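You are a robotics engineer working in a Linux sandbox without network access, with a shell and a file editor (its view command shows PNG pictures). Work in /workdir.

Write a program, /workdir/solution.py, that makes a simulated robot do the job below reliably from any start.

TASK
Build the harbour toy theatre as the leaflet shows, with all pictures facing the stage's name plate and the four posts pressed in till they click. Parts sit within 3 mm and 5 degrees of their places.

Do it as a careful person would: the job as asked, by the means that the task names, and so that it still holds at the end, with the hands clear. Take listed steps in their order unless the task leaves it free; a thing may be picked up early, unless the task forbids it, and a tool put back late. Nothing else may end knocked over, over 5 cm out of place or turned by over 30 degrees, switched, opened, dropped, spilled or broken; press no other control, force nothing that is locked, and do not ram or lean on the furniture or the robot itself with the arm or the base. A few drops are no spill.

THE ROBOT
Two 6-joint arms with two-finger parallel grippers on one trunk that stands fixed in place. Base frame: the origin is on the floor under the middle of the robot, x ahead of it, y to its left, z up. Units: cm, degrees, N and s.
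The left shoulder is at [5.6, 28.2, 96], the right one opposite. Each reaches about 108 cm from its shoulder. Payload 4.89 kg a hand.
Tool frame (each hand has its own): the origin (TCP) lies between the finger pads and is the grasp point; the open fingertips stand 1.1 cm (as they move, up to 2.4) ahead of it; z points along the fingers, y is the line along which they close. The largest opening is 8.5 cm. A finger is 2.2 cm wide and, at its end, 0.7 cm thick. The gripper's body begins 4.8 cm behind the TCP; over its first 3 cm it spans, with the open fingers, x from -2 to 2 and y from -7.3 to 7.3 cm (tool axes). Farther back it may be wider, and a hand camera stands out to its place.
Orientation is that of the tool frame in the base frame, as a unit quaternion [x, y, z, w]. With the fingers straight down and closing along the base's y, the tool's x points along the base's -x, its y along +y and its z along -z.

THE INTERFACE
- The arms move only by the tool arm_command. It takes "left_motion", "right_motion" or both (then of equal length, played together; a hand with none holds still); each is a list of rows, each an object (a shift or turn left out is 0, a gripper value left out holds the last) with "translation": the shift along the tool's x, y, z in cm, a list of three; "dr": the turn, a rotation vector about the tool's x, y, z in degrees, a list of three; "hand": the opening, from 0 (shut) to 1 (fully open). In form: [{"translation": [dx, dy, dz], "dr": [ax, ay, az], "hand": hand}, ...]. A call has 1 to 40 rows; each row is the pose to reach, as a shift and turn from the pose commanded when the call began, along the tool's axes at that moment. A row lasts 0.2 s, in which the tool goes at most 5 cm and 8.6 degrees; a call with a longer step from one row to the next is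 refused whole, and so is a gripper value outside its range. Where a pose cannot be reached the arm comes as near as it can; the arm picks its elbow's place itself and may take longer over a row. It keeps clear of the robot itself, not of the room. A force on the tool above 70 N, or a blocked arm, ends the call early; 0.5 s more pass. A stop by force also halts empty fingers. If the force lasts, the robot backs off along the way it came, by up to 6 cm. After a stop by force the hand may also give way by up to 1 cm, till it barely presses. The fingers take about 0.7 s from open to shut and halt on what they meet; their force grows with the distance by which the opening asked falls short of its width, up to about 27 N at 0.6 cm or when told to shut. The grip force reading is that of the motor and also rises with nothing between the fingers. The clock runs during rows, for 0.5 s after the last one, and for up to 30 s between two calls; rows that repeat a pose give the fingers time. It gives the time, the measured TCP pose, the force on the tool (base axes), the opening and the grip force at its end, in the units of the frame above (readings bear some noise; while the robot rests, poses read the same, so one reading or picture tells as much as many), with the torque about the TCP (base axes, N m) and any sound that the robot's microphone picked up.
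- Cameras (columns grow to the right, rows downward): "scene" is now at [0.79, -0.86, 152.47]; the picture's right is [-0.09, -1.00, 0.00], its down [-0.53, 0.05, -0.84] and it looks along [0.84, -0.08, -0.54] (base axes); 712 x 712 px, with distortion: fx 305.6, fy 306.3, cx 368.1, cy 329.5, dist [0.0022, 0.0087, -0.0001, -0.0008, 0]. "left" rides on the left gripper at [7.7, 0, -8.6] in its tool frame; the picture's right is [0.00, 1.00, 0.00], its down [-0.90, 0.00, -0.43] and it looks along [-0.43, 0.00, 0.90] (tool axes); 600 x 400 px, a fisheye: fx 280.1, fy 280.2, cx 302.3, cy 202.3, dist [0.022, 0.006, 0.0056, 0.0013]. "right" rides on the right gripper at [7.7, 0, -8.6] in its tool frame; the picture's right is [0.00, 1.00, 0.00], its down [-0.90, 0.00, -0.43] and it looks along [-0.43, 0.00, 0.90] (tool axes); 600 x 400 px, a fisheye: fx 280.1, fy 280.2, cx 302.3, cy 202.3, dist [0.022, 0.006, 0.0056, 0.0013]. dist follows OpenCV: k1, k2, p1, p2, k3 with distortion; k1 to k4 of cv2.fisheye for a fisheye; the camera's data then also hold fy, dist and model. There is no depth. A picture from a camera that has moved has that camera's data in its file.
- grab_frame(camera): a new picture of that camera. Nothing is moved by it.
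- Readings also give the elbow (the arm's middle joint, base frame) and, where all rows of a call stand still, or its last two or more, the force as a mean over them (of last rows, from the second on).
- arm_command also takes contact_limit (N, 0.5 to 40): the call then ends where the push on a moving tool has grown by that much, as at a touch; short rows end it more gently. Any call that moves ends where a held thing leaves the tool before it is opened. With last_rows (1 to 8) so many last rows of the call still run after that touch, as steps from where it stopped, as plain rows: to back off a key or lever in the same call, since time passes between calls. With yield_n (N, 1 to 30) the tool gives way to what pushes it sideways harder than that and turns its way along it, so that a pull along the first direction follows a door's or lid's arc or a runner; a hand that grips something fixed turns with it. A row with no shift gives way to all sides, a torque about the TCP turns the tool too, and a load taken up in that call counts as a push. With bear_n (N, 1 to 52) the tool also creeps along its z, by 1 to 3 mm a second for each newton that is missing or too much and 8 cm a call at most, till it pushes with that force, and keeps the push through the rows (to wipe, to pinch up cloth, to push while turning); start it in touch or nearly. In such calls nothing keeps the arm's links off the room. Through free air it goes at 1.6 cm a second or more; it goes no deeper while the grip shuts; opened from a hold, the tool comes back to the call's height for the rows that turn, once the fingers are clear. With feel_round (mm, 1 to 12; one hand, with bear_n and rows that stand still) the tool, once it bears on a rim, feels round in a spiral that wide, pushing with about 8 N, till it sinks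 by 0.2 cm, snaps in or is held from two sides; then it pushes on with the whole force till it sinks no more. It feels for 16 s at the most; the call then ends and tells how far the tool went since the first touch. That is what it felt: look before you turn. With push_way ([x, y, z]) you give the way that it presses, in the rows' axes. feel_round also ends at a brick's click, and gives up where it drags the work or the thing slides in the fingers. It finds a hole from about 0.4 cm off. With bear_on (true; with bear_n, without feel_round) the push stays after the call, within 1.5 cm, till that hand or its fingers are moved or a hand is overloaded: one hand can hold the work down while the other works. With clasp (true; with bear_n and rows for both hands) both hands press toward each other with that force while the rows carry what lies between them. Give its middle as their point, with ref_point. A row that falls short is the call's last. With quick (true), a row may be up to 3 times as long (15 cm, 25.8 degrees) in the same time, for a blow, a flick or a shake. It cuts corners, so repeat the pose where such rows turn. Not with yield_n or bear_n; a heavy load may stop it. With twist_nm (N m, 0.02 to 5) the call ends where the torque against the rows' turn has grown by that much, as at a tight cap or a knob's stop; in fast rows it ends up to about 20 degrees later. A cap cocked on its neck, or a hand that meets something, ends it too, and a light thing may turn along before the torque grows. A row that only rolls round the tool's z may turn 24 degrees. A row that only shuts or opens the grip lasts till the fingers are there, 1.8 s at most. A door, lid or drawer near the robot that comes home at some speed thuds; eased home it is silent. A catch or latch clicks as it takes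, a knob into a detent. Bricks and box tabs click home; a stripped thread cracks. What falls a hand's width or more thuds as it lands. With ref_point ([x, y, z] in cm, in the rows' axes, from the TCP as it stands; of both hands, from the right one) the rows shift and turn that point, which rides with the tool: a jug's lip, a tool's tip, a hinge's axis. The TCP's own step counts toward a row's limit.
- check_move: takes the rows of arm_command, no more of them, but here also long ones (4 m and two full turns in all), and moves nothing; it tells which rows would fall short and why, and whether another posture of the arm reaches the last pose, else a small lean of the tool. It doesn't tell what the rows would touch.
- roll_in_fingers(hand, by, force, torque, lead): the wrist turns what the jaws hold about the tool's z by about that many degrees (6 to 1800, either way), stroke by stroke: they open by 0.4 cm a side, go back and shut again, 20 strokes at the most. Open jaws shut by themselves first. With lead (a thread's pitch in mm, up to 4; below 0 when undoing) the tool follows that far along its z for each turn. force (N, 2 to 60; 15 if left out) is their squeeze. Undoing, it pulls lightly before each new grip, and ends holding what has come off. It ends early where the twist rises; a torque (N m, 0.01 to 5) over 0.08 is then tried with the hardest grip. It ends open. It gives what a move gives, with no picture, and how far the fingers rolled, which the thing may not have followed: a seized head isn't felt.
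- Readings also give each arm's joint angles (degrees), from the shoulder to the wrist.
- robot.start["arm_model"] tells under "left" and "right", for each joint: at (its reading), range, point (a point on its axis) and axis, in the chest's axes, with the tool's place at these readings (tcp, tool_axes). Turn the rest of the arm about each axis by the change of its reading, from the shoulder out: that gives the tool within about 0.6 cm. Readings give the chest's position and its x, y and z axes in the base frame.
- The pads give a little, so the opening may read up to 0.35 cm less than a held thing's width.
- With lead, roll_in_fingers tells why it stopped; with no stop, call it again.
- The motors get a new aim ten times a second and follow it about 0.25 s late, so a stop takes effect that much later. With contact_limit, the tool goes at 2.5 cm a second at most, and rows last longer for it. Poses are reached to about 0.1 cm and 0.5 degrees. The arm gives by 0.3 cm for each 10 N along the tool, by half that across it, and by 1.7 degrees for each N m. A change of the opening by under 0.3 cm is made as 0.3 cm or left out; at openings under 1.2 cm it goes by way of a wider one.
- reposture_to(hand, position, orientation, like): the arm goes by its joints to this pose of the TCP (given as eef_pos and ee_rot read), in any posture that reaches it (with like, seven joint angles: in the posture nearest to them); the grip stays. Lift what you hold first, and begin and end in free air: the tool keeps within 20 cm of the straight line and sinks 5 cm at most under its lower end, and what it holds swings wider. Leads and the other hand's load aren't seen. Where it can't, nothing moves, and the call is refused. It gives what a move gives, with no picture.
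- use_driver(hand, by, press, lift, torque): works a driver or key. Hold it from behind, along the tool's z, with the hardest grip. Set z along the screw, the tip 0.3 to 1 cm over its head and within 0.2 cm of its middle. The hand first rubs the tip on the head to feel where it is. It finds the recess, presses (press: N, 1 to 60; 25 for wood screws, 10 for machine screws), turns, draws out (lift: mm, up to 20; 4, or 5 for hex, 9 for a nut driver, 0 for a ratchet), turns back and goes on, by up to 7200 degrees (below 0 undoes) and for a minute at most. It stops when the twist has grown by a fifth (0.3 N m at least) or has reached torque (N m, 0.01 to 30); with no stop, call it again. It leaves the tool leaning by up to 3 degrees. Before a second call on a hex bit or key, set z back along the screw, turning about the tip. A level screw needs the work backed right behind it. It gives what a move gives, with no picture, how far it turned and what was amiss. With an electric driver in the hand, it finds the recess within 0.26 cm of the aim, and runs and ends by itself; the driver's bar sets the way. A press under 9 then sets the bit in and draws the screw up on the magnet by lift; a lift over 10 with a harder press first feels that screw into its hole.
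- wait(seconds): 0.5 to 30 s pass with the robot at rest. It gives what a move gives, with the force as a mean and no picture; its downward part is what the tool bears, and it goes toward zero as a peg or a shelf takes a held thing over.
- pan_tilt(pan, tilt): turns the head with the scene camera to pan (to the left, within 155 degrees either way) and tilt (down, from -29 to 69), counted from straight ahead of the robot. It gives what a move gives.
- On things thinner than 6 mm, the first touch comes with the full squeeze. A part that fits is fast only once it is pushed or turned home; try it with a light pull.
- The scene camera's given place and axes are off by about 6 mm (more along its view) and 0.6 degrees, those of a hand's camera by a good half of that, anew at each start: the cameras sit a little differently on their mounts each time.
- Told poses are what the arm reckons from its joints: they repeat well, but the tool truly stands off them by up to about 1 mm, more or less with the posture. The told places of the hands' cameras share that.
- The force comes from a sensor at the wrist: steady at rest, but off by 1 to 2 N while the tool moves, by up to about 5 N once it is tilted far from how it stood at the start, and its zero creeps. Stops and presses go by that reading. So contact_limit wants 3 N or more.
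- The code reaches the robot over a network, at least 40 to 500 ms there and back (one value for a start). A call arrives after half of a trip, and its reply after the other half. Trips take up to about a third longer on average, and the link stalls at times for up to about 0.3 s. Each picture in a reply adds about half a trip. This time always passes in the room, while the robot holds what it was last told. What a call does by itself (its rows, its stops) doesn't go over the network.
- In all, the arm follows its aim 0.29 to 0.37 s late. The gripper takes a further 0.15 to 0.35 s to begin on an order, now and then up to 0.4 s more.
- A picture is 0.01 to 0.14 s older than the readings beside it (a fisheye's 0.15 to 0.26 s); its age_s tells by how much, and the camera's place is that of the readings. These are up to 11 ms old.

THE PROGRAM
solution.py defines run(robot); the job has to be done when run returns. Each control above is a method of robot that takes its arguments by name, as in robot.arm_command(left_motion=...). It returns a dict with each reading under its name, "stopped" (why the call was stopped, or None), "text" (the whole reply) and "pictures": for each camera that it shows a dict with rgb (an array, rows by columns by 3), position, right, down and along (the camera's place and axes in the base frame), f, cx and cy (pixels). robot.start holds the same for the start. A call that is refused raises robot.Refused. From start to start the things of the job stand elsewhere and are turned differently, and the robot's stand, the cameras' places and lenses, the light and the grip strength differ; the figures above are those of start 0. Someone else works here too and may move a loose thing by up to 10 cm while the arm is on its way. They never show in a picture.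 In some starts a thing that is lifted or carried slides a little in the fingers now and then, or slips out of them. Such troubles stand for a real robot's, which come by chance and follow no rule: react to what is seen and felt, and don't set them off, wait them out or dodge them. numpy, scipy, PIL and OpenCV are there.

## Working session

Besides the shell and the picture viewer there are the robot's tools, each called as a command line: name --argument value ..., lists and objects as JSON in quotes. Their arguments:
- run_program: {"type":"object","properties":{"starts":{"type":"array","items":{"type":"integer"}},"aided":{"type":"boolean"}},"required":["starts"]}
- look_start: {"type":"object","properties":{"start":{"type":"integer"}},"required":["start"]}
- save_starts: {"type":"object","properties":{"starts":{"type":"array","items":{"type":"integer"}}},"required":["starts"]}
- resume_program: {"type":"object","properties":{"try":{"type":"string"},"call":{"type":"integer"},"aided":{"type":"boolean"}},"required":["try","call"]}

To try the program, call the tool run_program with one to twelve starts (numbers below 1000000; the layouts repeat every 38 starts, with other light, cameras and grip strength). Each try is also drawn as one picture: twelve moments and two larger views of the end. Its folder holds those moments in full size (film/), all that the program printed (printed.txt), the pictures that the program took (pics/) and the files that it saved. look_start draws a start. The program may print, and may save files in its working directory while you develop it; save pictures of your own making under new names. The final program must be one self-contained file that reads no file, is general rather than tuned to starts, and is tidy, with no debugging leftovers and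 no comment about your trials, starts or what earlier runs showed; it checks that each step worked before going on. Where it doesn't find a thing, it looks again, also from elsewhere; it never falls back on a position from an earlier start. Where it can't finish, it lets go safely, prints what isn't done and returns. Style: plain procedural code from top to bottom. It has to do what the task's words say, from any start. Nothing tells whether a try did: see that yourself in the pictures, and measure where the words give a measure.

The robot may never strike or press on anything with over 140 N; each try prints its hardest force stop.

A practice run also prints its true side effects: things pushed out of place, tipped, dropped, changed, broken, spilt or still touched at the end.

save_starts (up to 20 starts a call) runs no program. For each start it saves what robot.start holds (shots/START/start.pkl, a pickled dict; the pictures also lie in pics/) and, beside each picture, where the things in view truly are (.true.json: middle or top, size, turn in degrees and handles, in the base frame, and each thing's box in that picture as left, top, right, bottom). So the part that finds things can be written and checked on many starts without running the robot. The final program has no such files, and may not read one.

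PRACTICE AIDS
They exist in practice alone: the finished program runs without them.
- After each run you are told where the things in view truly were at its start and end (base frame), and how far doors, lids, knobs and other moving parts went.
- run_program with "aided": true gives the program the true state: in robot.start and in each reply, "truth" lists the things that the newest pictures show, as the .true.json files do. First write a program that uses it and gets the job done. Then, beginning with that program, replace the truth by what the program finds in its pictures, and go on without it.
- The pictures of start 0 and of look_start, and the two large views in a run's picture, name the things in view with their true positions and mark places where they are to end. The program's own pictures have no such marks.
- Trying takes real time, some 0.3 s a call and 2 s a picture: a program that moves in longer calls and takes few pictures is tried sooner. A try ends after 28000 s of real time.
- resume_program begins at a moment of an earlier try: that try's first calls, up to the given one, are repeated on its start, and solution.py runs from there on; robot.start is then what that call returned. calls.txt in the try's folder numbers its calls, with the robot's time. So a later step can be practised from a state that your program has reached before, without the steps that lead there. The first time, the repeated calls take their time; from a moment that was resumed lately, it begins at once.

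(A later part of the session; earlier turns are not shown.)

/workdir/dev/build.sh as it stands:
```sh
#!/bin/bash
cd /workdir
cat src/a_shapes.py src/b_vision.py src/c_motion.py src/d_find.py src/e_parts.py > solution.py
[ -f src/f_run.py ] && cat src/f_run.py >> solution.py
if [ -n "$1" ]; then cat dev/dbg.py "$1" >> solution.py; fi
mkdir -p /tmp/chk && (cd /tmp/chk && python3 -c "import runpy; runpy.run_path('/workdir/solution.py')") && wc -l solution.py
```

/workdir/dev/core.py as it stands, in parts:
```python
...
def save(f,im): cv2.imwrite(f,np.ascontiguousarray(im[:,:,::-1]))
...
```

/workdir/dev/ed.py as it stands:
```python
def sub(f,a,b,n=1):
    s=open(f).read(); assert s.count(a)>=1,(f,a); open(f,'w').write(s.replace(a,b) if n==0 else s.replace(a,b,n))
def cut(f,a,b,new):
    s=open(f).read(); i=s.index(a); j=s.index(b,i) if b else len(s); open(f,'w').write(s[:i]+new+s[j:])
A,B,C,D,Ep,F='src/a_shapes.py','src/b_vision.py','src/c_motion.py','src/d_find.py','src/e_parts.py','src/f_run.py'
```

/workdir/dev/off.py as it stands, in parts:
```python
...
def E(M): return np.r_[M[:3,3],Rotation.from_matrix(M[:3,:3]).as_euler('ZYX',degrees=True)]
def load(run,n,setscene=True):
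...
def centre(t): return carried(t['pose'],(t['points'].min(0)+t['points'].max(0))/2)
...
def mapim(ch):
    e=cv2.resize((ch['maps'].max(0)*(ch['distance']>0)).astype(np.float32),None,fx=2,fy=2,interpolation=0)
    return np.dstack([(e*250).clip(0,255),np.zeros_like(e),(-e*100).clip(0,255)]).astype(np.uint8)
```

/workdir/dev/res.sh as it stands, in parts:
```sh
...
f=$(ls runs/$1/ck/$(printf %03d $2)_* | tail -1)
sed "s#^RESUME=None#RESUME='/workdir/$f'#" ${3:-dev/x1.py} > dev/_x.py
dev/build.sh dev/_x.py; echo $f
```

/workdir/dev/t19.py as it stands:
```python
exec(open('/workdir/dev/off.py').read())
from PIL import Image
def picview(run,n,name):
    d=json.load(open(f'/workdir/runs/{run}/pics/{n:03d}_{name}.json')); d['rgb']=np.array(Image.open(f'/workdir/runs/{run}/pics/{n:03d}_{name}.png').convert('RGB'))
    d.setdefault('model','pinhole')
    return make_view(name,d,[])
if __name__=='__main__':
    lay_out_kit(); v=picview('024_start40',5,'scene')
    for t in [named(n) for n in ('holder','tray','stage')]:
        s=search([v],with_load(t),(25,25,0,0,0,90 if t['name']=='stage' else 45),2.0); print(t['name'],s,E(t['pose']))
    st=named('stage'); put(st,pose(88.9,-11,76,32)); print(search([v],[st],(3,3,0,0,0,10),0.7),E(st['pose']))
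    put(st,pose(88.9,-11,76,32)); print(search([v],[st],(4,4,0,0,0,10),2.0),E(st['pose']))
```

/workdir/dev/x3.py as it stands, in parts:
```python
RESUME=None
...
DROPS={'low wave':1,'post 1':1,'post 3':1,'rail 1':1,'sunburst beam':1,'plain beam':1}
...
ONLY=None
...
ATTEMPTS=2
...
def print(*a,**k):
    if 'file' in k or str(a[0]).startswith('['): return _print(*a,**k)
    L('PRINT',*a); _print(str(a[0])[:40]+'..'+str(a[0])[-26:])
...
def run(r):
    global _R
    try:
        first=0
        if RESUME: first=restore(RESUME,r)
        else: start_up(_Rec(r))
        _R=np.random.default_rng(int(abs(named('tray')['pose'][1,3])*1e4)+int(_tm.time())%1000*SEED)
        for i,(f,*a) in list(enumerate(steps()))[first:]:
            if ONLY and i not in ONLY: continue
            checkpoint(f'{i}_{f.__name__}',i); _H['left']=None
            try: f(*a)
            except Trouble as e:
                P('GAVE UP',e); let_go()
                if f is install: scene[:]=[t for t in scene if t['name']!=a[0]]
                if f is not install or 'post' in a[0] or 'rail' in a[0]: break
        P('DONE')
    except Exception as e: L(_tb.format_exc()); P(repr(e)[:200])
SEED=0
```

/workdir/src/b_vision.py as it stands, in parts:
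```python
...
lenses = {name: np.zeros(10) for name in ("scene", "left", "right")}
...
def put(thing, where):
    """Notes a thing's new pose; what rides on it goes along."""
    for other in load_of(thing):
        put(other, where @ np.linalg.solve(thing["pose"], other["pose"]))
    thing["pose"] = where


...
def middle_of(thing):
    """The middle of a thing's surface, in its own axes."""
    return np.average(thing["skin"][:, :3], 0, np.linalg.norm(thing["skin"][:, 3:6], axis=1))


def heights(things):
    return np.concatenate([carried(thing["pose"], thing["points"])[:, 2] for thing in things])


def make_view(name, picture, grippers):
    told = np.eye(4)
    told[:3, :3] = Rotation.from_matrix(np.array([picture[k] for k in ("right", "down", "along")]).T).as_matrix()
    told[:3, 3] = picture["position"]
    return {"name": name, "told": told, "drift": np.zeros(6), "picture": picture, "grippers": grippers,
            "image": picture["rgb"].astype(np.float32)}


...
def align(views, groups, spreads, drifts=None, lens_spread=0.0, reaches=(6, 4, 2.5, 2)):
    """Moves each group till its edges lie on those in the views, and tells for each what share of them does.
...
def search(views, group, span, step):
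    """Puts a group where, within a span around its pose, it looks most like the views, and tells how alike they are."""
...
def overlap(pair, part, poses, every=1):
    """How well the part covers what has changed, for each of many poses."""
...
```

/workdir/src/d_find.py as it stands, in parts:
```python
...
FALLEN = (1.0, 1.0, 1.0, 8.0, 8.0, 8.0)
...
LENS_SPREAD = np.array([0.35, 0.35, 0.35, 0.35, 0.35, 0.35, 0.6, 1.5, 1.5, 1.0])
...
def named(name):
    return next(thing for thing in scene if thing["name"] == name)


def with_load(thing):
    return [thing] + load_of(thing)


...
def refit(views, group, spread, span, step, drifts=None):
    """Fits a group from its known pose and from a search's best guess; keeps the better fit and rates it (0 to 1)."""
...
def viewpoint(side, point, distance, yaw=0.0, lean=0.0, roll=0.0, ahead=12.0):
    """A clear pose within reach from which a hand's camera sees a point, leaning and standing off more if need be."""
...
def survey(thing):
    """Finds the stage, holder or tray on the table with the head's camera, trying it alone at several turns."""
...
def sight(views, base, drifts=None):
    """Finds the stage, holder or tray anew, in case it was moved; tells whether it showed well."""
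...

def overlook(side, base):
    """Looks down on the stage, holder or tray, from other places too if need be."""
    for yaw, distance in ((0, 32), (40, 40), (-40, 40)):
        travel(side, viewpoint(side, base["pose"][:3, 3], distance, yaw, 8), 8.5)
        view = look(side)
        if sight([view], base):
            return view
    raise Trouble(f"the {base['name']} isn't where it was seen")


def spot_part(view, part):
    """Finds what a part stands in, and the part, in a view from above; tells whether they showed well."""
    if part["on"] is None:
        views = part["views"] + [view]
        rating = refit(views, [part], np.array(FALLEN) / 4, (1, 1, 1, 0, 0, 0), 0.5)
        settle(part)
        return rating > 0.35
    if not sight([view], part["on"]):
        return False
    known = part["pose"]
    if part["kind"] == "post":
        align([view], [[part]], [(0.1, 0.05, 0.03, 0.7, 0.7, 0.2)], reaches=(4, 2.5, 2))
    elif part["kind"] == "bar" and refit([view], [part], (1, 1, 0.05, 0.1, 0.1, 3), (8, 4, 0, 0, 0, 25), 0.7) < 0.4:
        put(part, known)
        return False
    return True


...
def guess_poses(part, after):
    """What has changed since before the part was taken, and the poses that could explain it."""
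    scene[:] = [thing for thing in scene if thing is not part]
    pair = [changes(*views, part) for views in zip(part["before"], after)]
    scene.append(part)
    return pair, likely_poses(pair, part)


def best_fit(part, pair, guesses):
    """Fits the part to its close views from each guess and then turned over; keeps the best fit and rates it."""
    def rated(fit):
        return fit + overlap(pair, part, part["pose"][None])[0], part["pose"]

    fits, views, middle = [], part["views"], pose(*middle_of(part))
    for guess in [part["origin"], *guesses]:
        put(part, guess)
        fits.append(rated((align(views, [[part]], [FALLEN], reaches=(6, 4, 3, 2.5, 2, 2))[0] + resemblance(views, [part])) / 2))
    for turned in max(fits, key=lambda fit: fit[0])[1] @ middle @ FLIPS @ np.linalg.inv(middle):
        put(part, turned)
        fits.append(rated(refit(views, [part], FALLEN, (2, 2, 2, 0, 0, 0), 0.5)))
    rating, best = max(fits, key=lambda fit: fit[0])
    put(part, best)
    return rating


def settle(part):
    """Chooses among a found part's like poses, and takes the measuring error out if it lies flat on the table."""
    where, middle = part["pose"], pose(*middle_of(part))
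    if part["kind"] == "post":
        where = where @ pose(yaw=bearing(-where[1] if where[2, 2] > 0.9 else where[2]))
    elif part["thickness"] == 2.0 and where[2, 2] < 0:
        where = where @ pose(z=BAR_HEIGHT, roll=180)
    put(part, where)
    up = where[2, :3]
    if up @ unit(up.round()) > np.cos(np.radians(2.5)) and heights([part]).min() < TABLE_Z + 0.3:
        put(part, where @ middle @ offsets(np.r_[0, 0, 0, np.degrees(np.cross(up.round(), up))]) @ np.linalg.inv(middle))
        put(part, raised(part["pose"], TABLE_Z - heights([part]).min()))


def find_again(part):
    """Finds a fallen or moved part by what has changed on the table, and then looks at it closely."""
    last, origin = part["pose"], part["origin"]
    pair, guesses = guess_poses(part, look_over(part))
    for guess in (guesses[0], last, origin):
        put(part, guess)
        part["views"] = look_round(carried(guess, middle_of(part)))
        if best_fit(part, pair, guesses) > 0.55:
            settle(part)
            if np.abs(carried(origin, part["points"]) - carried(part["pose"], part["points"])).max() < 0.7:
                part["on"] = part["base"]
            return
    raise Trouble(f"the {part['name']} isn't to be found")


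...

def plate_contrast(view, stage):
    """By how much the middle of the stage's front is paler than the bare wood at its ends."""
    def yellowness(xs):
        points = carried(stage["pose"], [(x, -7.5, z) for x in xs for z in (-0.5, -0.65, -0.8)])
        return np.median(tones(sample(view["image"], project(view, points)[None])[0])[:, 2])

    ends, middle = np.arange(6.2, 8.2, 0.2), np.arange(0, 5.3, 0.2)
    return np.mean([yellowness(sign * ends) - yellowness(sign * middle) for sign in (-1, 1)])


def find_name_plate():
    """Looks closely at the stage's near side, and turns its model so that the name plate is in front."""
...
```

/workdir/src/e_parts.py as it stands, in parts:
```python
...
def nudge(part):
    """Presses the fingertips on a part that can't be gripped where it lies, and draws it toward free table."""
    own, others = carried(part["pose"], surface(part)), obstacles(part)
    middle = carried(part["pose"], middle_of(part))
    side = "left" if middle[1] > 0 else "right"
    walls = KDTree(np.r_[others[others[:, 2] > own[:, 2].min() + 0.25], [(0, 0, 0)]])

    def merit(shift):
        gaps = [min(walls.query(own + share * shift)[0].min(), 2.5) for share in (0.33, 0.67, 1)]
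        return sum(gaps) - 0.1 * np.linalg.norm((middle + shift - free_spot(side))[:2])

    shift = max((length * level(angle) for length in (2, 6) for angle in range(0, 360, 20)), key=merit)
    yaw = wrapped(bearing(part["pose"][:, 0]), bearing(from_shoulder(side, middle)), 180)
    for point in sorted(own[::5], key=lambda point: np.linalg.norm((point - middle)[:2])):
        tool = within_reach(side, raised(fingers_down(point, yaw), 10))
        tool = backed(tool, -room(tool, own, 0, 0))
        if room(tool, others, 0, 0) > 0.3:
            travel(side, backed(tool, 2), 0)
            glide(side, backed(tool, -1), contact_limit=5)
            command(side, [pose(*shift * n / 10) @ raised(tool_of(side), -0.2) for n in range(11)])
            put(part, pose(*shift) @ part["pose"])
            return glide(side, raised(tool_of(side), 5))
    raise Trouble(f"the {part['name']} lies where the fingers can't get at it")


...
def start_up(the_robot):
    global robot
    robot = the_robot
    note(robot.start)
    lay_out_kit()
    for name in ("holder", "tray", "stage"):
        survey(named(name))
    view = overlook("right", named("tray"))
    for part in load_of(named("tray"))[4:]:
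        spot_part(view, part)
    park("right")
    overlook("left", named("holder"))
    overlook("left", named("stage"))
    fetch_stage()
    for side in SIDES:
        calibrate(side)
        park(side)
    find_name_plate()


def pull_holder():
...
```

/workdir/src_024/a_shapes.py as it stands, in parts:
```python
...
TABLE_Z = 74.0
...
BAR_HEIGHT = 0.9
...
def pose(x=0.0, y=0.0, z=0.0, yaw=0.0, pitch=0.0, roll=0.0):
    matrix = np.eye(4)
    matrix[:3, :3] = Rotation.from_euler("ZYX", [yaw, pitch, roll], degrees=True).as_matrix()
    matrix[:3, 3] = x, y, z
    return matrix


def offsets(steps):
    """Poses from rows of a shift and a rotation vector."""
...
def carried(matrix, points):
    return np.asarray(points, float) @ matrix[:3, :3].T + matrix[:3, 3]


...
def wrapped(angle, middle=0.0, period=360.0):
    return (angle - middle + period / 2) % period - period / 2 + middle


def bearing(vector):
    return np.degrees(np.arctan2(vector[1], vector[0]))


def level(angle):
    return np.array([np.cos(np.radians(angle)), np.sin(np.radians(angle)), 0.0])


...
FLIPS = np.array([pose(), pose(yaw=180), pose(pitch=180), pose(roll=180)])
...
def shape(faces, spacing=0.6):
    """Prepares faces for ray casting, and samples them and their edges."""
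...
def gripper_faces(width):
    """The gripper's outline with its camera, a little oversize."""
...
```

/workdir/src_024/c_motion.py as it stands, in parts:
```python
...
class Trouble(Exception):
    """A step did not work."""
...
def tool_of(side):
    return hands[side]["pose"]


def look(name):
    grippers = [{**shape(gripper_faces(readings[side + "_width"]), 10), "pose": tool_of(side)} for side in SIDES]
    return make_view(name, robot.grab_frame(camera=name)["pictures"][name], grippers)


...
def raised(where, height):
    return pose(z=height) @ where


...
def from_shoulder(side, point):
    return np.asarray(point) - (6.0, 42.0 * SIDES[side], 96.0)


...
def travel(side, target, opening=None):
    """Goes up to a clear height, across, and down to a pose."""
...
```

```bash
cd /workdir && ls runs/024_start63/pics | grep png | tr '\n' ' ' | cut -c1-1800
```

```text
000_left.png 000_right.png 000_scene.png 005_scene.png 008_right.png 012_left.png 015_left.png 019_left.png 027_left.png 029_left.png 032_left.png 034_left.png 037_left.png 039_left.png 042_left.png 044_left.png 047_left.png 049_left.png 052_left.png 057_right.png 060_right.png 062_right.png 065_right.png 067_right.png 070_right.png 072_right.png 075_right.png 077_right.png 079_right.png 086_right.png 091_left.png 092_scene.png 094_left.png 097_left.png 111_left.png 112_right.png 115_left.png 116_right.png 121_left.png 122_right.png 131_left.png 132_scene.png 134_left.png 136_left.png 151_left.png 152_right.png 155_left.png 156_right.png 162_left.png 163_right.png 171_left.png 172_scene.png 174_left.png 176_left.png 193_left.png 194_scene.png 196_left.png 198_left.png 200_left.png 203_left.png 205_left.png 207_left.png 209_left.png 211_left.png 213_left.png 217_left.png 218_scene.png 220_left.png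 222_left.png 224_left.png 226_left.png 229_left.png 231_left.png 233_left.png 235_left.png 237_left.png 241_left.png 242_scene.png 244_left.png 246_left.png 248_left.png 250_left.png 253_left.png 261_left.png 262_right.png 265_left.png 266_right.png 271_left.png 272_right.png 279_left.png 281_scene.png 283_left.png 285_left.png 298_left.png 299_right.png 301_left.png 302_right.png 307_left.png 308_right.png 316_left.png 322_left.png 326_left.png 327_scene.png 329_left.png 331_left.png 345_left.png 346_right.png 348_left.png 349_right.png 355_left.png 356_right.png 364_left.png 365_scene.png 367_left.png 369_left.png 381_left.png 382_right.png 385_left.png 386_right.png 391_left.png 392_right.png 398_left.png 404_left.png 408_right.png 409_scene.png 411_right.png 413_right.png 422_right.png 423_left.png 426_right.png 427_left.png 436_right.png 437_scene.png 439_right.png 441_rig
```

```bash
cd /workdir && python3 -c "
from PIL import Image
ns=('171','193','196','198','200','217','241','244','246')
ims=[Image.open(f'runs/024_start63/pics/{n}_left.png').resize((510,340)) for n in ns]
o=Image.new('RGB',(1530,1020))
for i,m in enumerate(ims): o.paste(m,(510*(i%3),340*(i//3)))
o.save('/tmp/a.png')"
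```

```text
(no output)
```

View /tmp/a.png

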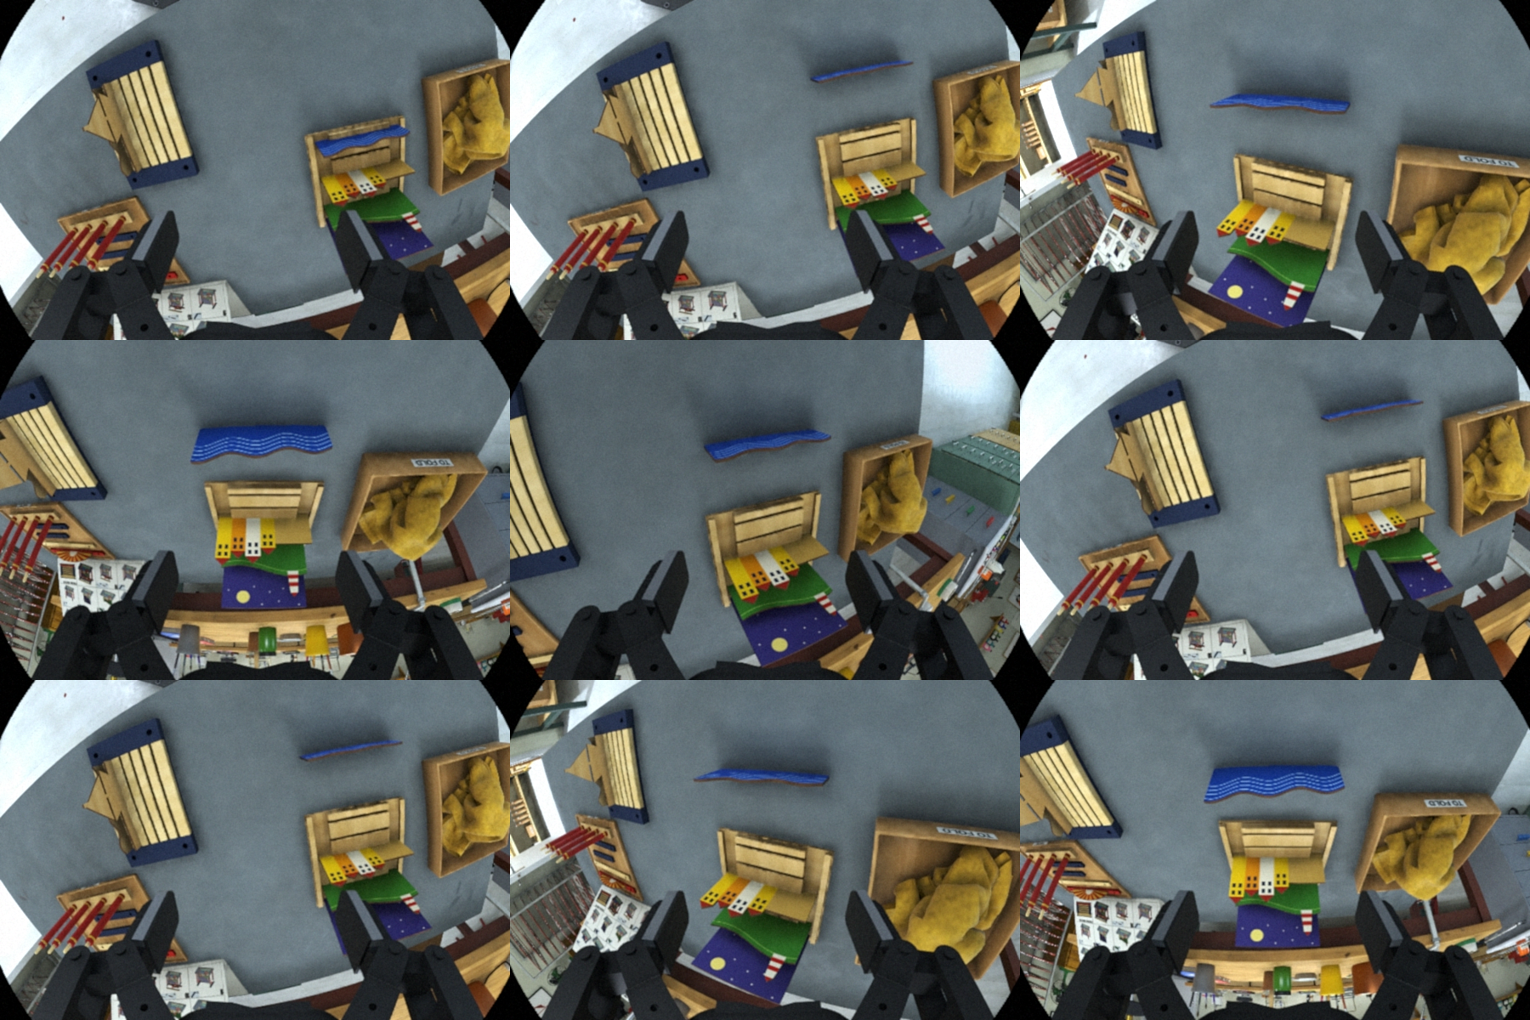

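```bash
cd /workdir && cat > dev/h.sh <<'E'
#!/bin/bash
# usage: h.sh "<DROPS>" "<ONLY>" [ATTEMPTS] [SEED] [try call]
cd /workdir
python3 - "$@" <<'P'
import sys,re,glob
a=sys.argv[1:]; s=open('dev/x3.py').read()
s=re.sub(r'(?m)^DROPS=.*',f'DROPS={a[0]}',s); s=re.sub(r'(?m)^ONLY=.*',f'ONLY={a[1]}',s)
if len(a)>2: s=re.sub(r'(?m)^ATTEMPTS=.*',f'ATTEMPTS={a[2]}',s)
if len(a)>3: s=re.sub(r'(?m)^SEED=.*',f'SEED={a[3]}',s)
if len(a)>5:
    f=sorted(glob.glob(f'/workdir/runs/{a[4]}/ck/{int(a[5]):03d}_*'))[-1]; s=re.sub(r'(?m)^RESUME=None',f'RESUME={f!r}',s); print(f)
open('dev/_x.py','w').write(s)
P
dev/build.sh dev/_x.py
E
chmod +x dev/h.sh; sed -i 's/+int(_tm.time())%1000\*SEED)/+SEED)/' dev/x3.py; dev/h.sh "{}" "range(3)" 3
```

```text
1766 solution.py
```

run_program --starts '[63]' --aided true

```text
start 63: the program ran to its end; ended at 409 s after 173 calls; force stops 0; side effects: none; picture: runs/025_start63/film.png
truly, at the start (base frame, cm): toy theatre stage middle [81.9, 3.2, 75.0], turned -8.0 degrees; low wave flat middle [85.3, 32.5, 76.8], turned -97.0 degrees; sailing boat flat middle [92.2, 31.7, 80.5], turned -97.0 degrees; high wave flat middle [81.8, 32.9, 78.0], turned -97.0 degrees; harbour houses flat middle [88.7, 32.1, 79.9], turned -97.0 degrees; lighthouse hill flat middle [95.7, 31.2, 81.7], turned -97.0 degrees; night sky flat middle [99.2, 30.8, 82.4], turned -97.0 degrees; blue side rail middle [86.8, -26.8, 74.8], turned -96.0 degrees; blue side rail middle [91.4, -31.2, 74.8], turned -94.0 degrees; plain back beam middle [96.6, -29.6, 74.8], turned -95.0 degrees; sunburst front beam middle [101.6, -30.1, 76.6], turned -95.0 degrees; red theatre post middle [82.0, -19.4, 83.7], turned -95.0 degrees; red theatre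 post middle [81.5, -25.4, 83.7], turned -95.0 degrees; red theatre post middle [81.0, -31.4, 83.7], turned -95.0 degrees; red theatre post middle [80.5, -37.4, 83.7], turned -95.0 degrees; theatre frame tray middle [91.2, -29.2, 74.8], turned -95.0 degrees
truly, at the end (base frame, cm): toy theatre stage middle [65.0, -3.0, 75.0], turned -8.0 degrees; low wave flat middle [64.3, -8.2, 77.0], turned -8.0 degrees; sailing boat flat middle [64.6, -6.1, 80.7], turned -8.0 degrees; high wave flat middle [64.9, -4.1, 78.2], turned -8.0 degrees; harbour houses flat middle [88.8, 32.1, 79.9], turned -97.0 degrees; lighthouse hill flat middle [95.7, 31.2, 81.7], turned -97.0 degrees; night sky flat middle [99.2, 30.8, 82.4], turned -97.0 degrees; blue side rail middle [86.8, -26.8, 74.8], turned -96.0 degrees; blue side rail middle [91.4, -31.2, 74.8], turned -94.0 degrees; plain back beam middle [96.6, -29.6, 74.8], turned -95.0 degrees; sunburst front beam middle [101.6, -30.1, 76.6], turned -95.0 degrees; red theatre post middle [82.0, -19.4, 83.7], turned -95.0 degrees; red theatre post middle [81.5, -25.4, 83.7], turned -95.0 degrees; red theatre post middle [81.0, -31.4, 83.7], turned -95.0 degrees; red theatre post middle [80.5, -37.4, 83.7], turned -95.0 degrees; theatre frame tray middle [91.2, -29.2, 74.8], turned -95.0 degrees
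[173] DONE
```

```bash
cd /workdir && ls runs/025_start63/ck runs/025_start63/v | tr '\n' ' '; cat > dev/t21.py <<'E'
exec(open('/workdir/dev/t19.py').read().split("if __name__")[0])
def pv(run,n,name):
    v=picview(run,n,name); v['n']=n
    if name!='scene':
        T=v['told']@np.linalg.inv(CAM); v['grippers']=[{**shape(gripper_faces(8.5),10),'pose':T}]
    return v
ns=sorted(int(x[:3]) for x in os.listdir('/workdir/runs/025_start63/v'))
n=[k for k in ns if k>=int(sorted(os.listdir('/workdir/runs/025_start63/ck'))[-1][:3])][2]
v0=load('025_start63',n); CAM=np.linalg.solve(tool_of('left'),v0['told'])
R='024_start63'; part=named('high wave')
part['before']=[pv(R,171,'left'),pv(R,172,'scene')]; sight([dict(part['before'][0])],named('stage')); spot_part(part['before'][0],part); part['origin']=part['pose']; part['on']=None
for aft,cl in (((193,194),(196,198,200)),((217,218),(220,222,224)),((241,242),(244,246,248))):
    pair,guesses=guess_poses(part,[pv(R,aft[0],'left'),pv(R,aft[1],'scene')])
    print('guesses'); 
    for g,o in zip(guesses,overlap(pair,part,guesses)): print('  ',centre({**part,'pose':g}),E(g)[3:],o.round(2))
    part['views']=[{**pv(R,k,'left'),'relit':True} for k in cl]
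    r=best_fit(part,pair,guesses); print('fit',r,centre(part),E(part['pose'])[3:],overlap(pair,part,part['pose'][None]))
    if aft[0]==193: Image.fromarray(np.concatenate([mapim(pair[0]),mapim(pair[1])[150:550]],1)).save('/tmp/a.png')
E
python3 dev/t21.py
```

```text
runs/025_start63/ck: 071_0_install.pkl 103_1_install.pkl 139_2_install.pkl  runs/025_start63/v: 004.pkl 006.pkl 008.pkl 010.pkl 013.pkl 015.pkl 018.pkl 024.pkl 026.pkl 028.pkl 030.pkl 032.pkl 034.pkl 036.pkl 038.pkl 040.pkl 042.pkl 044.pkl 047.pkl 049.pkl 051.pkl 053.pkl 055.pkl 057.pkl 059.pkl 061.pkl 063.pkl 065.pkl 069.pkl 073.pkl 074.pkl 076.pkl 078.pkl 090.pkl 091.pkl 093.pkl 094.pkl 099.pkl 100.pkl 107.pkl 108.pkl 110.pkl 112.pkl 125.pkl 126.pkl 128.pkl 129.pkl 135.pkl 136.pkl 143.pkl 144.pkl 146.pkl 148.pkl 160.pkl 161.pkl 163.pkl 164.pkl 169.pkl 170.pkl guesses
   [68.59 34.16 76.56] [-97.77  -0.25 -41.3 ] 0.21
   [67.67 34.07 77.35] [-91.64   1.05   0.36] 0.2
   [66.83 33.82 77.97] [-92.78  -0.91   2.09] 0.2
   [69.03 34.71 75.01] [-101.79    0.12  -76.9 ] 0.2
   [64.98 33.2  79.99] [-97.55  -3.27  -2.54] 0.18
   [66.6  33.72 76.67] [ 86.49  -4.88 178.32] 0.18
   [64.85 32.61 78.41] [  82.29   -2.09 -177.92] 0.17
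   [68.37 34.22 74.81] [  78.82    0.13 -105.48] 0.15
fit 0.845663329762573 [69.77 34.11 77.37] [-95.6   -0.4   -0.78] [0.04]
guesses
   [69.1  34.71 75.31] [-98.17  -1.   -69.75] 0.21
   [67.76 33.97 77.31] [-93.7   -0.28  -2.02] 0.2
   [66.66 33.53 76.9 ] [ 88.13  -2.94 178.84] 0.18
   [69.4  35.37 74.4 ] [-105.97   -1.73  -88.84] 0.18
   [63.29 32.19 81.93] [-96.52  -2.64  -4.94] 0.17
   [68.23 33.89 74.77] [ 79.52   4.17 -93.91] 0.17
   [62.75 31.15 82.24] [-43.57  44.42  13.61] 0.16
   [64.43 32.31 79.39] [  77.11    9.82 -174.89] 0.16
fit 0.30482702636141984 [69.64 35.05 74.22] [-101.46   -0.56  -96.2 ] [0.13]
guesses
   [68.67 34.48 76.49] [-100.05   -0.61  -42.19] 0.21
   [66.89 33.63 77.87] [-91.6    2.85   0.01] 0.2
   [65.88 33.44 78.67] [-96.57   0.12  -1.31] 0.19
   [69.28 34.95 74.92] [-100.35   -4.    -85.95] 0.19
   [66.47 33.21 76.91] [ 89.24  -9.11 177.8 ] 0.18
   [65.68 32.96 77.81] [  82.16    3.58 -178.67] 0.18
   [63.96 32.38 80.95] [-86.54  14.09   0.07] 0.16
   [68.14 33.9  74.7 ] [ 79.48   2.2  -96.2 ] 0.16
fit 0.8200296377458467 [69.79 34.12 77.33] [-95.64  -0.38  -0.68] [0.04]
```

```bash
cd /workdir && python3 - <<'E'
exec(open('/workdir/dev/ed.py').read())
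cut(D,'def overlook(side, base):','def spot_part(','''def overlook(side, base):
    """Looks down on the stage, holder or tray; where it doesn't show, from other places and after a new survey."""
    for number, (yaw, distance) in enumerate(((0, 32), (40, 40), (0, 36), (-40, 40))):
        if number == 2:
            survey(base)
        travel(side, viewpoint(side, base["pose"][:3, 3], distance, yaw, 8), 8.5)
        view = look(side)
        if sight([view], base):
            return view
    raise Trouble(f"the {base['name']} isn't to be found")


''')
cut(D,'def best_fit(','def find_again(','''def best_fit(part, pair, guesses):
    """Fits the part to its close views from each guess and then turned over; keeps the best fit and rates it."""
    def fit_from(guess):
        put(part, guess)
        rating = refit(part["views"], [part], FALLEN, (3, 3, 2, 0, 0, 0), 0.7)
        return rating + overlap(pair, part, part["pose"][None])[0], part["pose"]

    fits, middle = [fit_from(guess) for guess in [part["origin"], *guesses]], pose(*middle_of(part))
    fits += [fit_from(turned) for turned in max(fits, key=lambda fit: fit[0])[1] @ middle @ FLIPS @ np.linalg.inv(middle)]
    rating, best = max(fits, key=lambda fit: fit[0])
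    put(part, best)
    return rating


def settle(part):
    """Chooses among a found part's like poses, and takes the measuring error out if it rests level."""
    where, middle = part["pose"], pose(*middle_of(part))
    if part["kind"] == "post":
        where = where @ pose(yaw=bearing(-where[1] if where[2, 2] > 0.9 else where[2]))
    elif part["thickness"] == 2.0 and where[2, 2] < 0:
        where = where @ pose(z=BAR_HEIGHT, roll=180)
    up = where[2, :3]
    square = np.eye(3)[np.abs(up).argmax()] * np.sign(up)
    levelled = where @ middle @ offsets(np.r_[0, 0, 0, np.degrees(np.cross(square, up))]) @ np.linalg.inv(middle)
    put(part, levelled if distance_moved(part, where, levelled) < 0.4 else where)
    if part["pose"] is levelled and heights([part]).min() < TABLE_Z + 0.25:
        put(part, raised(levelled, TABLE_Z - heights([part]).min()))


''')
sub(D,'''np.abs(carried(origin, part["points"]) - carried(part["pose"], part["points"])).max() < 0.7''','''distance_moved(part, origin, part["pose"]) < 0.7''')
sub(D,'def plate_contrast(','''def calibrate_head():
    """Fits the head camera's mount and lens to the things that the hands have measured."""
    stage, view = named("stage"), look("scene")
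    known = stage["pose"]
    search([view], [stage], (4, 4, 0, 0, 0, 0), 0.8)
    lenses["scene"][:3] += (known - stage["pose"])[:3, 3] @ view["told"][:3, :3]
    put(stage, known)
    groups = [with_load(named(name)) for name in ("stage", "holder", "tray")]
    align([view], groups, np.zeros((3, 6)), None, 2 * LENS_SPREAD, (4, 3, 2.5, 2))


def plate_contrast(''')
sub(B,'def make_view(','''def distance_moved(thing, first, second):
    """The longest way that a point of a thing goes between two poses."""
    return np.linalg.norm(carried(first, thing["points"]) - carried(second, thing["points"]), axis=1).max()


def make_view(''')
sub(Ep,'''    find_name_plate()
''','''    find_name_plate()
    calibrate_head()
''')
sub(Ep,'''    yaw = wrapped(bearing(part["pose"][:, 0]), bearing(from_shoulder(side, middle)), 180)
    for point in sorted(own[::5], key=lambda point: np.linalg.norm((point - middle)[:2])):
''','''    lengthways = part["pose"][:, 2 if part["kind"] == "post" else 0]
    yaws = [wrapped(bearing(lengthways) + turn, bearing(from_shoulder(side, middle)), 180) for turn in (0, 90)]
    for point, yaw in itertools.product(sorted(own[::5], key=lambda point: np.linalg.norm((point - middle)[:2])), yaws):
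''')
E
python3 - <<'E'
s=open('/workdir/dev/t21.py').read()
s=s.replace("for aft,cl in","""look=lambda n:dict(part['before'][1]); part['on']=named('holder'); calibrate_head(); part['on']=None; print(lenses['scene'])
for aft,cl in""").replace("r=best_fit","t0=time.time(); r=best_fit").replace("print('fit',","print('fit',round(time.time()-t0),")
open('/workdir/dev/t21.py','w').write(s)
E
python3 dev/t21.py
```

```text
[ 0.18  0.18  1.48  0.21 -0.54  0.07  0.62 -1.8   3.3   0.33]
guesses
   [69.42 33.91 77.33] [-95.28   1.12 -16.78] 0.31
   [69.21 33.94 76.57] [  86.13   -4.29 -167.28] 0.26
   [64.95 31.8  82.03] [-54.65  41.58  13.29] 0.16
   [69.12 34.04 76.39] [-94.1   -4.95 164.13] 0.16
   [69.59 33.98 77.23] [86.78  0.15  7.43] 0.16
   [65.41 31.64 80.16] [125.21 -39.82 166.32] 0.15
   [69.23 33.33 77.74] [86.43  6.31 21.55] 0.15
   [61.92 30.44 85.09] [-46.99  42.52  10.93] 0.14
fit 11 1.0621133492271475 [69.76 34.11 77.37] [-95.6   -0.4   -0.79] [0.25]
guesses
   [69.36 34.17 77.33] [-96.87  -1.11 -19.04] 0.31
   [69.28 34.08 76.51] [  85.14   -3.94 -168.25] 0.26
   [66.54 32.63 80.38] [-99.51  -5.07  -0.77] 0.19
   [66.24 32.38 79.51] [  80.94    2.96 -179.26] 0.18
   [67.21 32.84 78.46] [  74.41   11.32 -176.81] 0.17
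   [64.88 31.56 82.08] [-47.4   42.28  15.21] 0.16
   [64.13 31.3  82.74] [-49.46  41.36  13.32] 0.16
   [69.17 33.71 76.5 ] [-94.86  -4.56 165.67] 0.16
fit 11 1.0443389001208734 [69.77 34.11 77.38] [-95.63  -0.41  -0.75] [0.25]
guesses
   [69.53 34.28 77.21] [-96.2    0.01 -14.93] 0.31
   [69.3  34.03 76.52] [  85.45   -4.05 -167.7 ] 0.26
   [68.76 33.74 78.27] [-100.49   -5.49  -15.16] 0.25
   [67.37 32.74 78.32] [  77.67    5.14 -179.61] 0.18
   [69.57 33.88 77.5 ] [86.25  2.43  7.05] 0.16
   [68.87 33.89 76.36] [-95.87  -4.85 163.99] 0.16
   [65.11 32.04 81.69] [-51.85  38.73  13.61] 0.16
   [66.13 32.2  79.98] [117.6 -38.1 168.4] 0.15
fit 12 1.0325313044603746 [69.79 34.12 77.33] [-95.64  -0.39  -0.67] [0.25]
```

```bash
cd /workdir && dev/h.sh "{'*':1}" "range(7)" 3
```

```text
1784 solution.py
```

run_program --starts '[40,5]' --aided true

```text
start 40: the program ran to its end; ended at 1927 s after 692 calls; force stops 0; side effects: none; picture: runs/026_start40/film.png
truly, at the start (base frame, cm): toy theatre stage middle [88.9, -11.0, 75.0], turned 32.0 degrees; low wave flat middle [85.4, 15.4, 76.8], turned -87.0 degrees; sailing boat flat middle [92.4, 15.8, 80.5], turned -87.0 degrees; high wave flat middle [81.9, 15.2, 78.0], turned -87.0 degrees; harbour houses flat middle [88.9, 15.6, 79.9], turned -87.0 degrees; lighthouse hill flat middle [95.9, 16.0, 81.7], turned -87.0 degrees; night sky flat middle [99.4, 16.2, 82.4], turned -87.0 degrees; blue side rail middle [87.0, -40.2, 74.8], turned -89.0 degrees; blue side rail middle [92.2, -44.0, 74.8], turned -87.0 degrees; plain back beam middle [97.1, -41.8, 74.8], turned -88.0 degrees; sunburst front beam middle [102.1, -41.7, 76.6], turned -88.0 degrees; red theatre post middle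 [81.4, -33.4, 83.7], turned -88.0 degrees; red theatre post middle [81.6, -39.4, 83.7], turned -88.0 degrees; red theatre post middle [81.8, -45.4, 83.7], turned -88.0 degrees; red theatre post middle [82.0, -51.4, 83.7], turned -88.0 degrees
truly, at the end (base frame, cm): toy theatre stage middle [61.1, -5.8, 75.0], turned 39.0 degrees; low wave flat middle [53.6, 21.8, 78.6], turned -79.0 degrees; sailing boat flat middle [63.1, -8.2, 80.7], turned 38.0 degrees; high wave flat middle [53.4, 21.0, 78.0], turned -79.0 degrees; harbour houses flat middle [57.8, 21.5, 76.1], turned -62.0 degrees; lighthouse hill flat middle [59.2, -3.3, 81.9], turned 38.0 degrees; night sky flat middle [55.8, 32.0, 78.3], turned -96.0 degrees; blue side rail middle [87.0, -40.2, 74.8], turned -89.0 degrees; blue side rail middle [92.2, -44.0, 74.8], turned -87.0 degrees; plain back beam middle [97.1, -41.8, 74.8], turned -88.0 degrees; sunburst front beam middle [102.1, -41.7, 76.6], turned -88.0 degrees; red theatre post middle [81.4, -33.4, 83.7], turned -88.0 degrees; red theatre post middle [81.6, -39.4, 83.7], turned -88.0 degrees; red theatre post middle [81.8, -45.4, 83.7], turned -88.0 degrees; red theatre post middle [82.0, -51.4, 83.7], turned -88.0 degrees
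the left arm fell short of [73. 19. 90.].. trying the low wave again
the left arm fell short of [78. 17. 81.].. trying the low wave again
the left arm fell short of [78. 17. 80.].. trying the low wave again
[144] GAVE UP the low wave can't be set in its place
the left arm fell short of [ 76.  18. 10..ing the sailing boat again
the high wave isn't in the fingers; tryi..trying the high wave again
the high wave isn't in the fingers; tryi..trying the high wave again
the high wave isn't in the fingers; tryi..trying the high wave again
[293] GAVE UP the high wave can't be set in its place
the left arm fell short of [73. 13. 98.]..g the harbour houses again
the harbour houses isn't where it was se..g the harbour houses again
the harbour houses isn't where it was se..g the harbour houses again
[341] GAVE UP the harbour houses can't be set in its place
the left arm fell short of [87. 23. 91.].. the lighthouse hill again
the left arm fell short of [87. 23. 93.].. the lighthouse hill again
the left arm fell short of [ 60.  -1. 10..trying the night sky again
the night sky can't be gripped; trying t..trying the night sky again
the night sky can't be gripped; trying t..trying the night sky again
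[692] GAVE UP the night sky can't be set in its place
[692] DONE

start 5: the program ran to its end; ended at 1225 s after 491 calls; force stops 0; side effects: none; picture: runs/026_start5/film.png
truly, at the start (base frame, cm): toy theatre stage middle [85.1, 4.8, 75.0], turned 18.0 degrees; low wave flat middle [81.0, 30.8, 76.8], turned -95.0 degrees; sailing boat flat middle [87.9, 30.1, 80.5], turned -95.0 degrees; high wave flat middle [77.5, 31.1, 78.0], turned -95.0 degrees; harbour houses flat middle [84.4, 30.4, 79.9], turned -95.0 degrees; lighthouse hill flat middle [91.4, 29.8, 81.7], turned -95.0 degrees; night sky flat middle [94.9, 29.4, 82.4], turned -95.0 degrees; blue side rail middle [80.8, -29.1, 74.8], turned 94.0 degrees; blue side rail middle [86.9, -25.5, 74.8], turned -89.0 degrees; plain back beam middle [91.9, -23.5, 74.8], turned -90.0 degrees; sunburst front beam middle [96.9, -23.5, 76.6], turned -90.0 degrees; red theatre post middle [76.5, -14.5, 83.7], turned -90.0 degrees; red theatre post middle [76.5, -20.5, 83.7], turned -90.0 degrees; red theatre post middle [76.5, -26.5, 83.7], turned -90.0 degrees; red theatre post middle [76.5, -32.5, 83.7], turned -90.0 degrees; theatre frame tray middle [86.5, -23.5, 74.8], turned -90.0 degrees
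truly, at the end (base frame, cm): toy theatre stage middle [64.8, -0.3, 75.0], turned 17.0 degrees; low wave flat middle [66.3, -5.3, 77.0], turned 17.0 degrees; sailing boat flat middle [65.8, -3.3, 80.7], turned 17.0 degrees; high wave flat middle [65.1, -1.3, 78.2], turned 17.0 degrees; harbour houses flat middle [64.5, 0.7, 80.1], turned 17.0 degrees; lighthouse hill flat middle [63.9, 2.7, 81.9], turned 17.0 degrees; night sky flat middle [63.3, 4.7, 82.6], turned 17.0 degrees; blue side rail middle [80.8, -29.1, 74.8], turned 94.0 degrees; blue side rail middle [86.9, -25.5, 74.8], turned -89.0 degrees; plain back beam middle [91.9, -23.5, 74.8], turned -90.0 degrees; sunburst front beam middle [96.9, -23.5, 76.6], turned -90.0 degrees; red theatre post middle [76.5, -14.5, 83.7], turned -90.0 degrees; red theatre post middle [76.5, -20.5, 83.7], turned -90.0 degrees; red theatre post middle [76.5, -26.5, 83.7], turned -90.0 degrees; red theatre post middle [76.5, -32.5, 83.7], turned -90.0 degrees; theatre frame tray middle [86.5, -23.5, 74.8], turned -90.0 degrees
the left arm fell short of [62. -7. 90.].. trying the low wave again
the left arm fell short of [ 63.  -4. 10..ing the sailing boat again
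the left arm fell short of [68. -0. 95.]..trying the high wave again
the left arm fell short of [72. 30. 98.]..g the harbour houses again
the left arm fell short of [ 79.  37. 10.. the lighthouse hill again
the left arm fell short of [82. 31. 93.]..trying the night sky again
the left arm fell short of [89. 32. 84.]..trying the night sky again
[491] DONE
```

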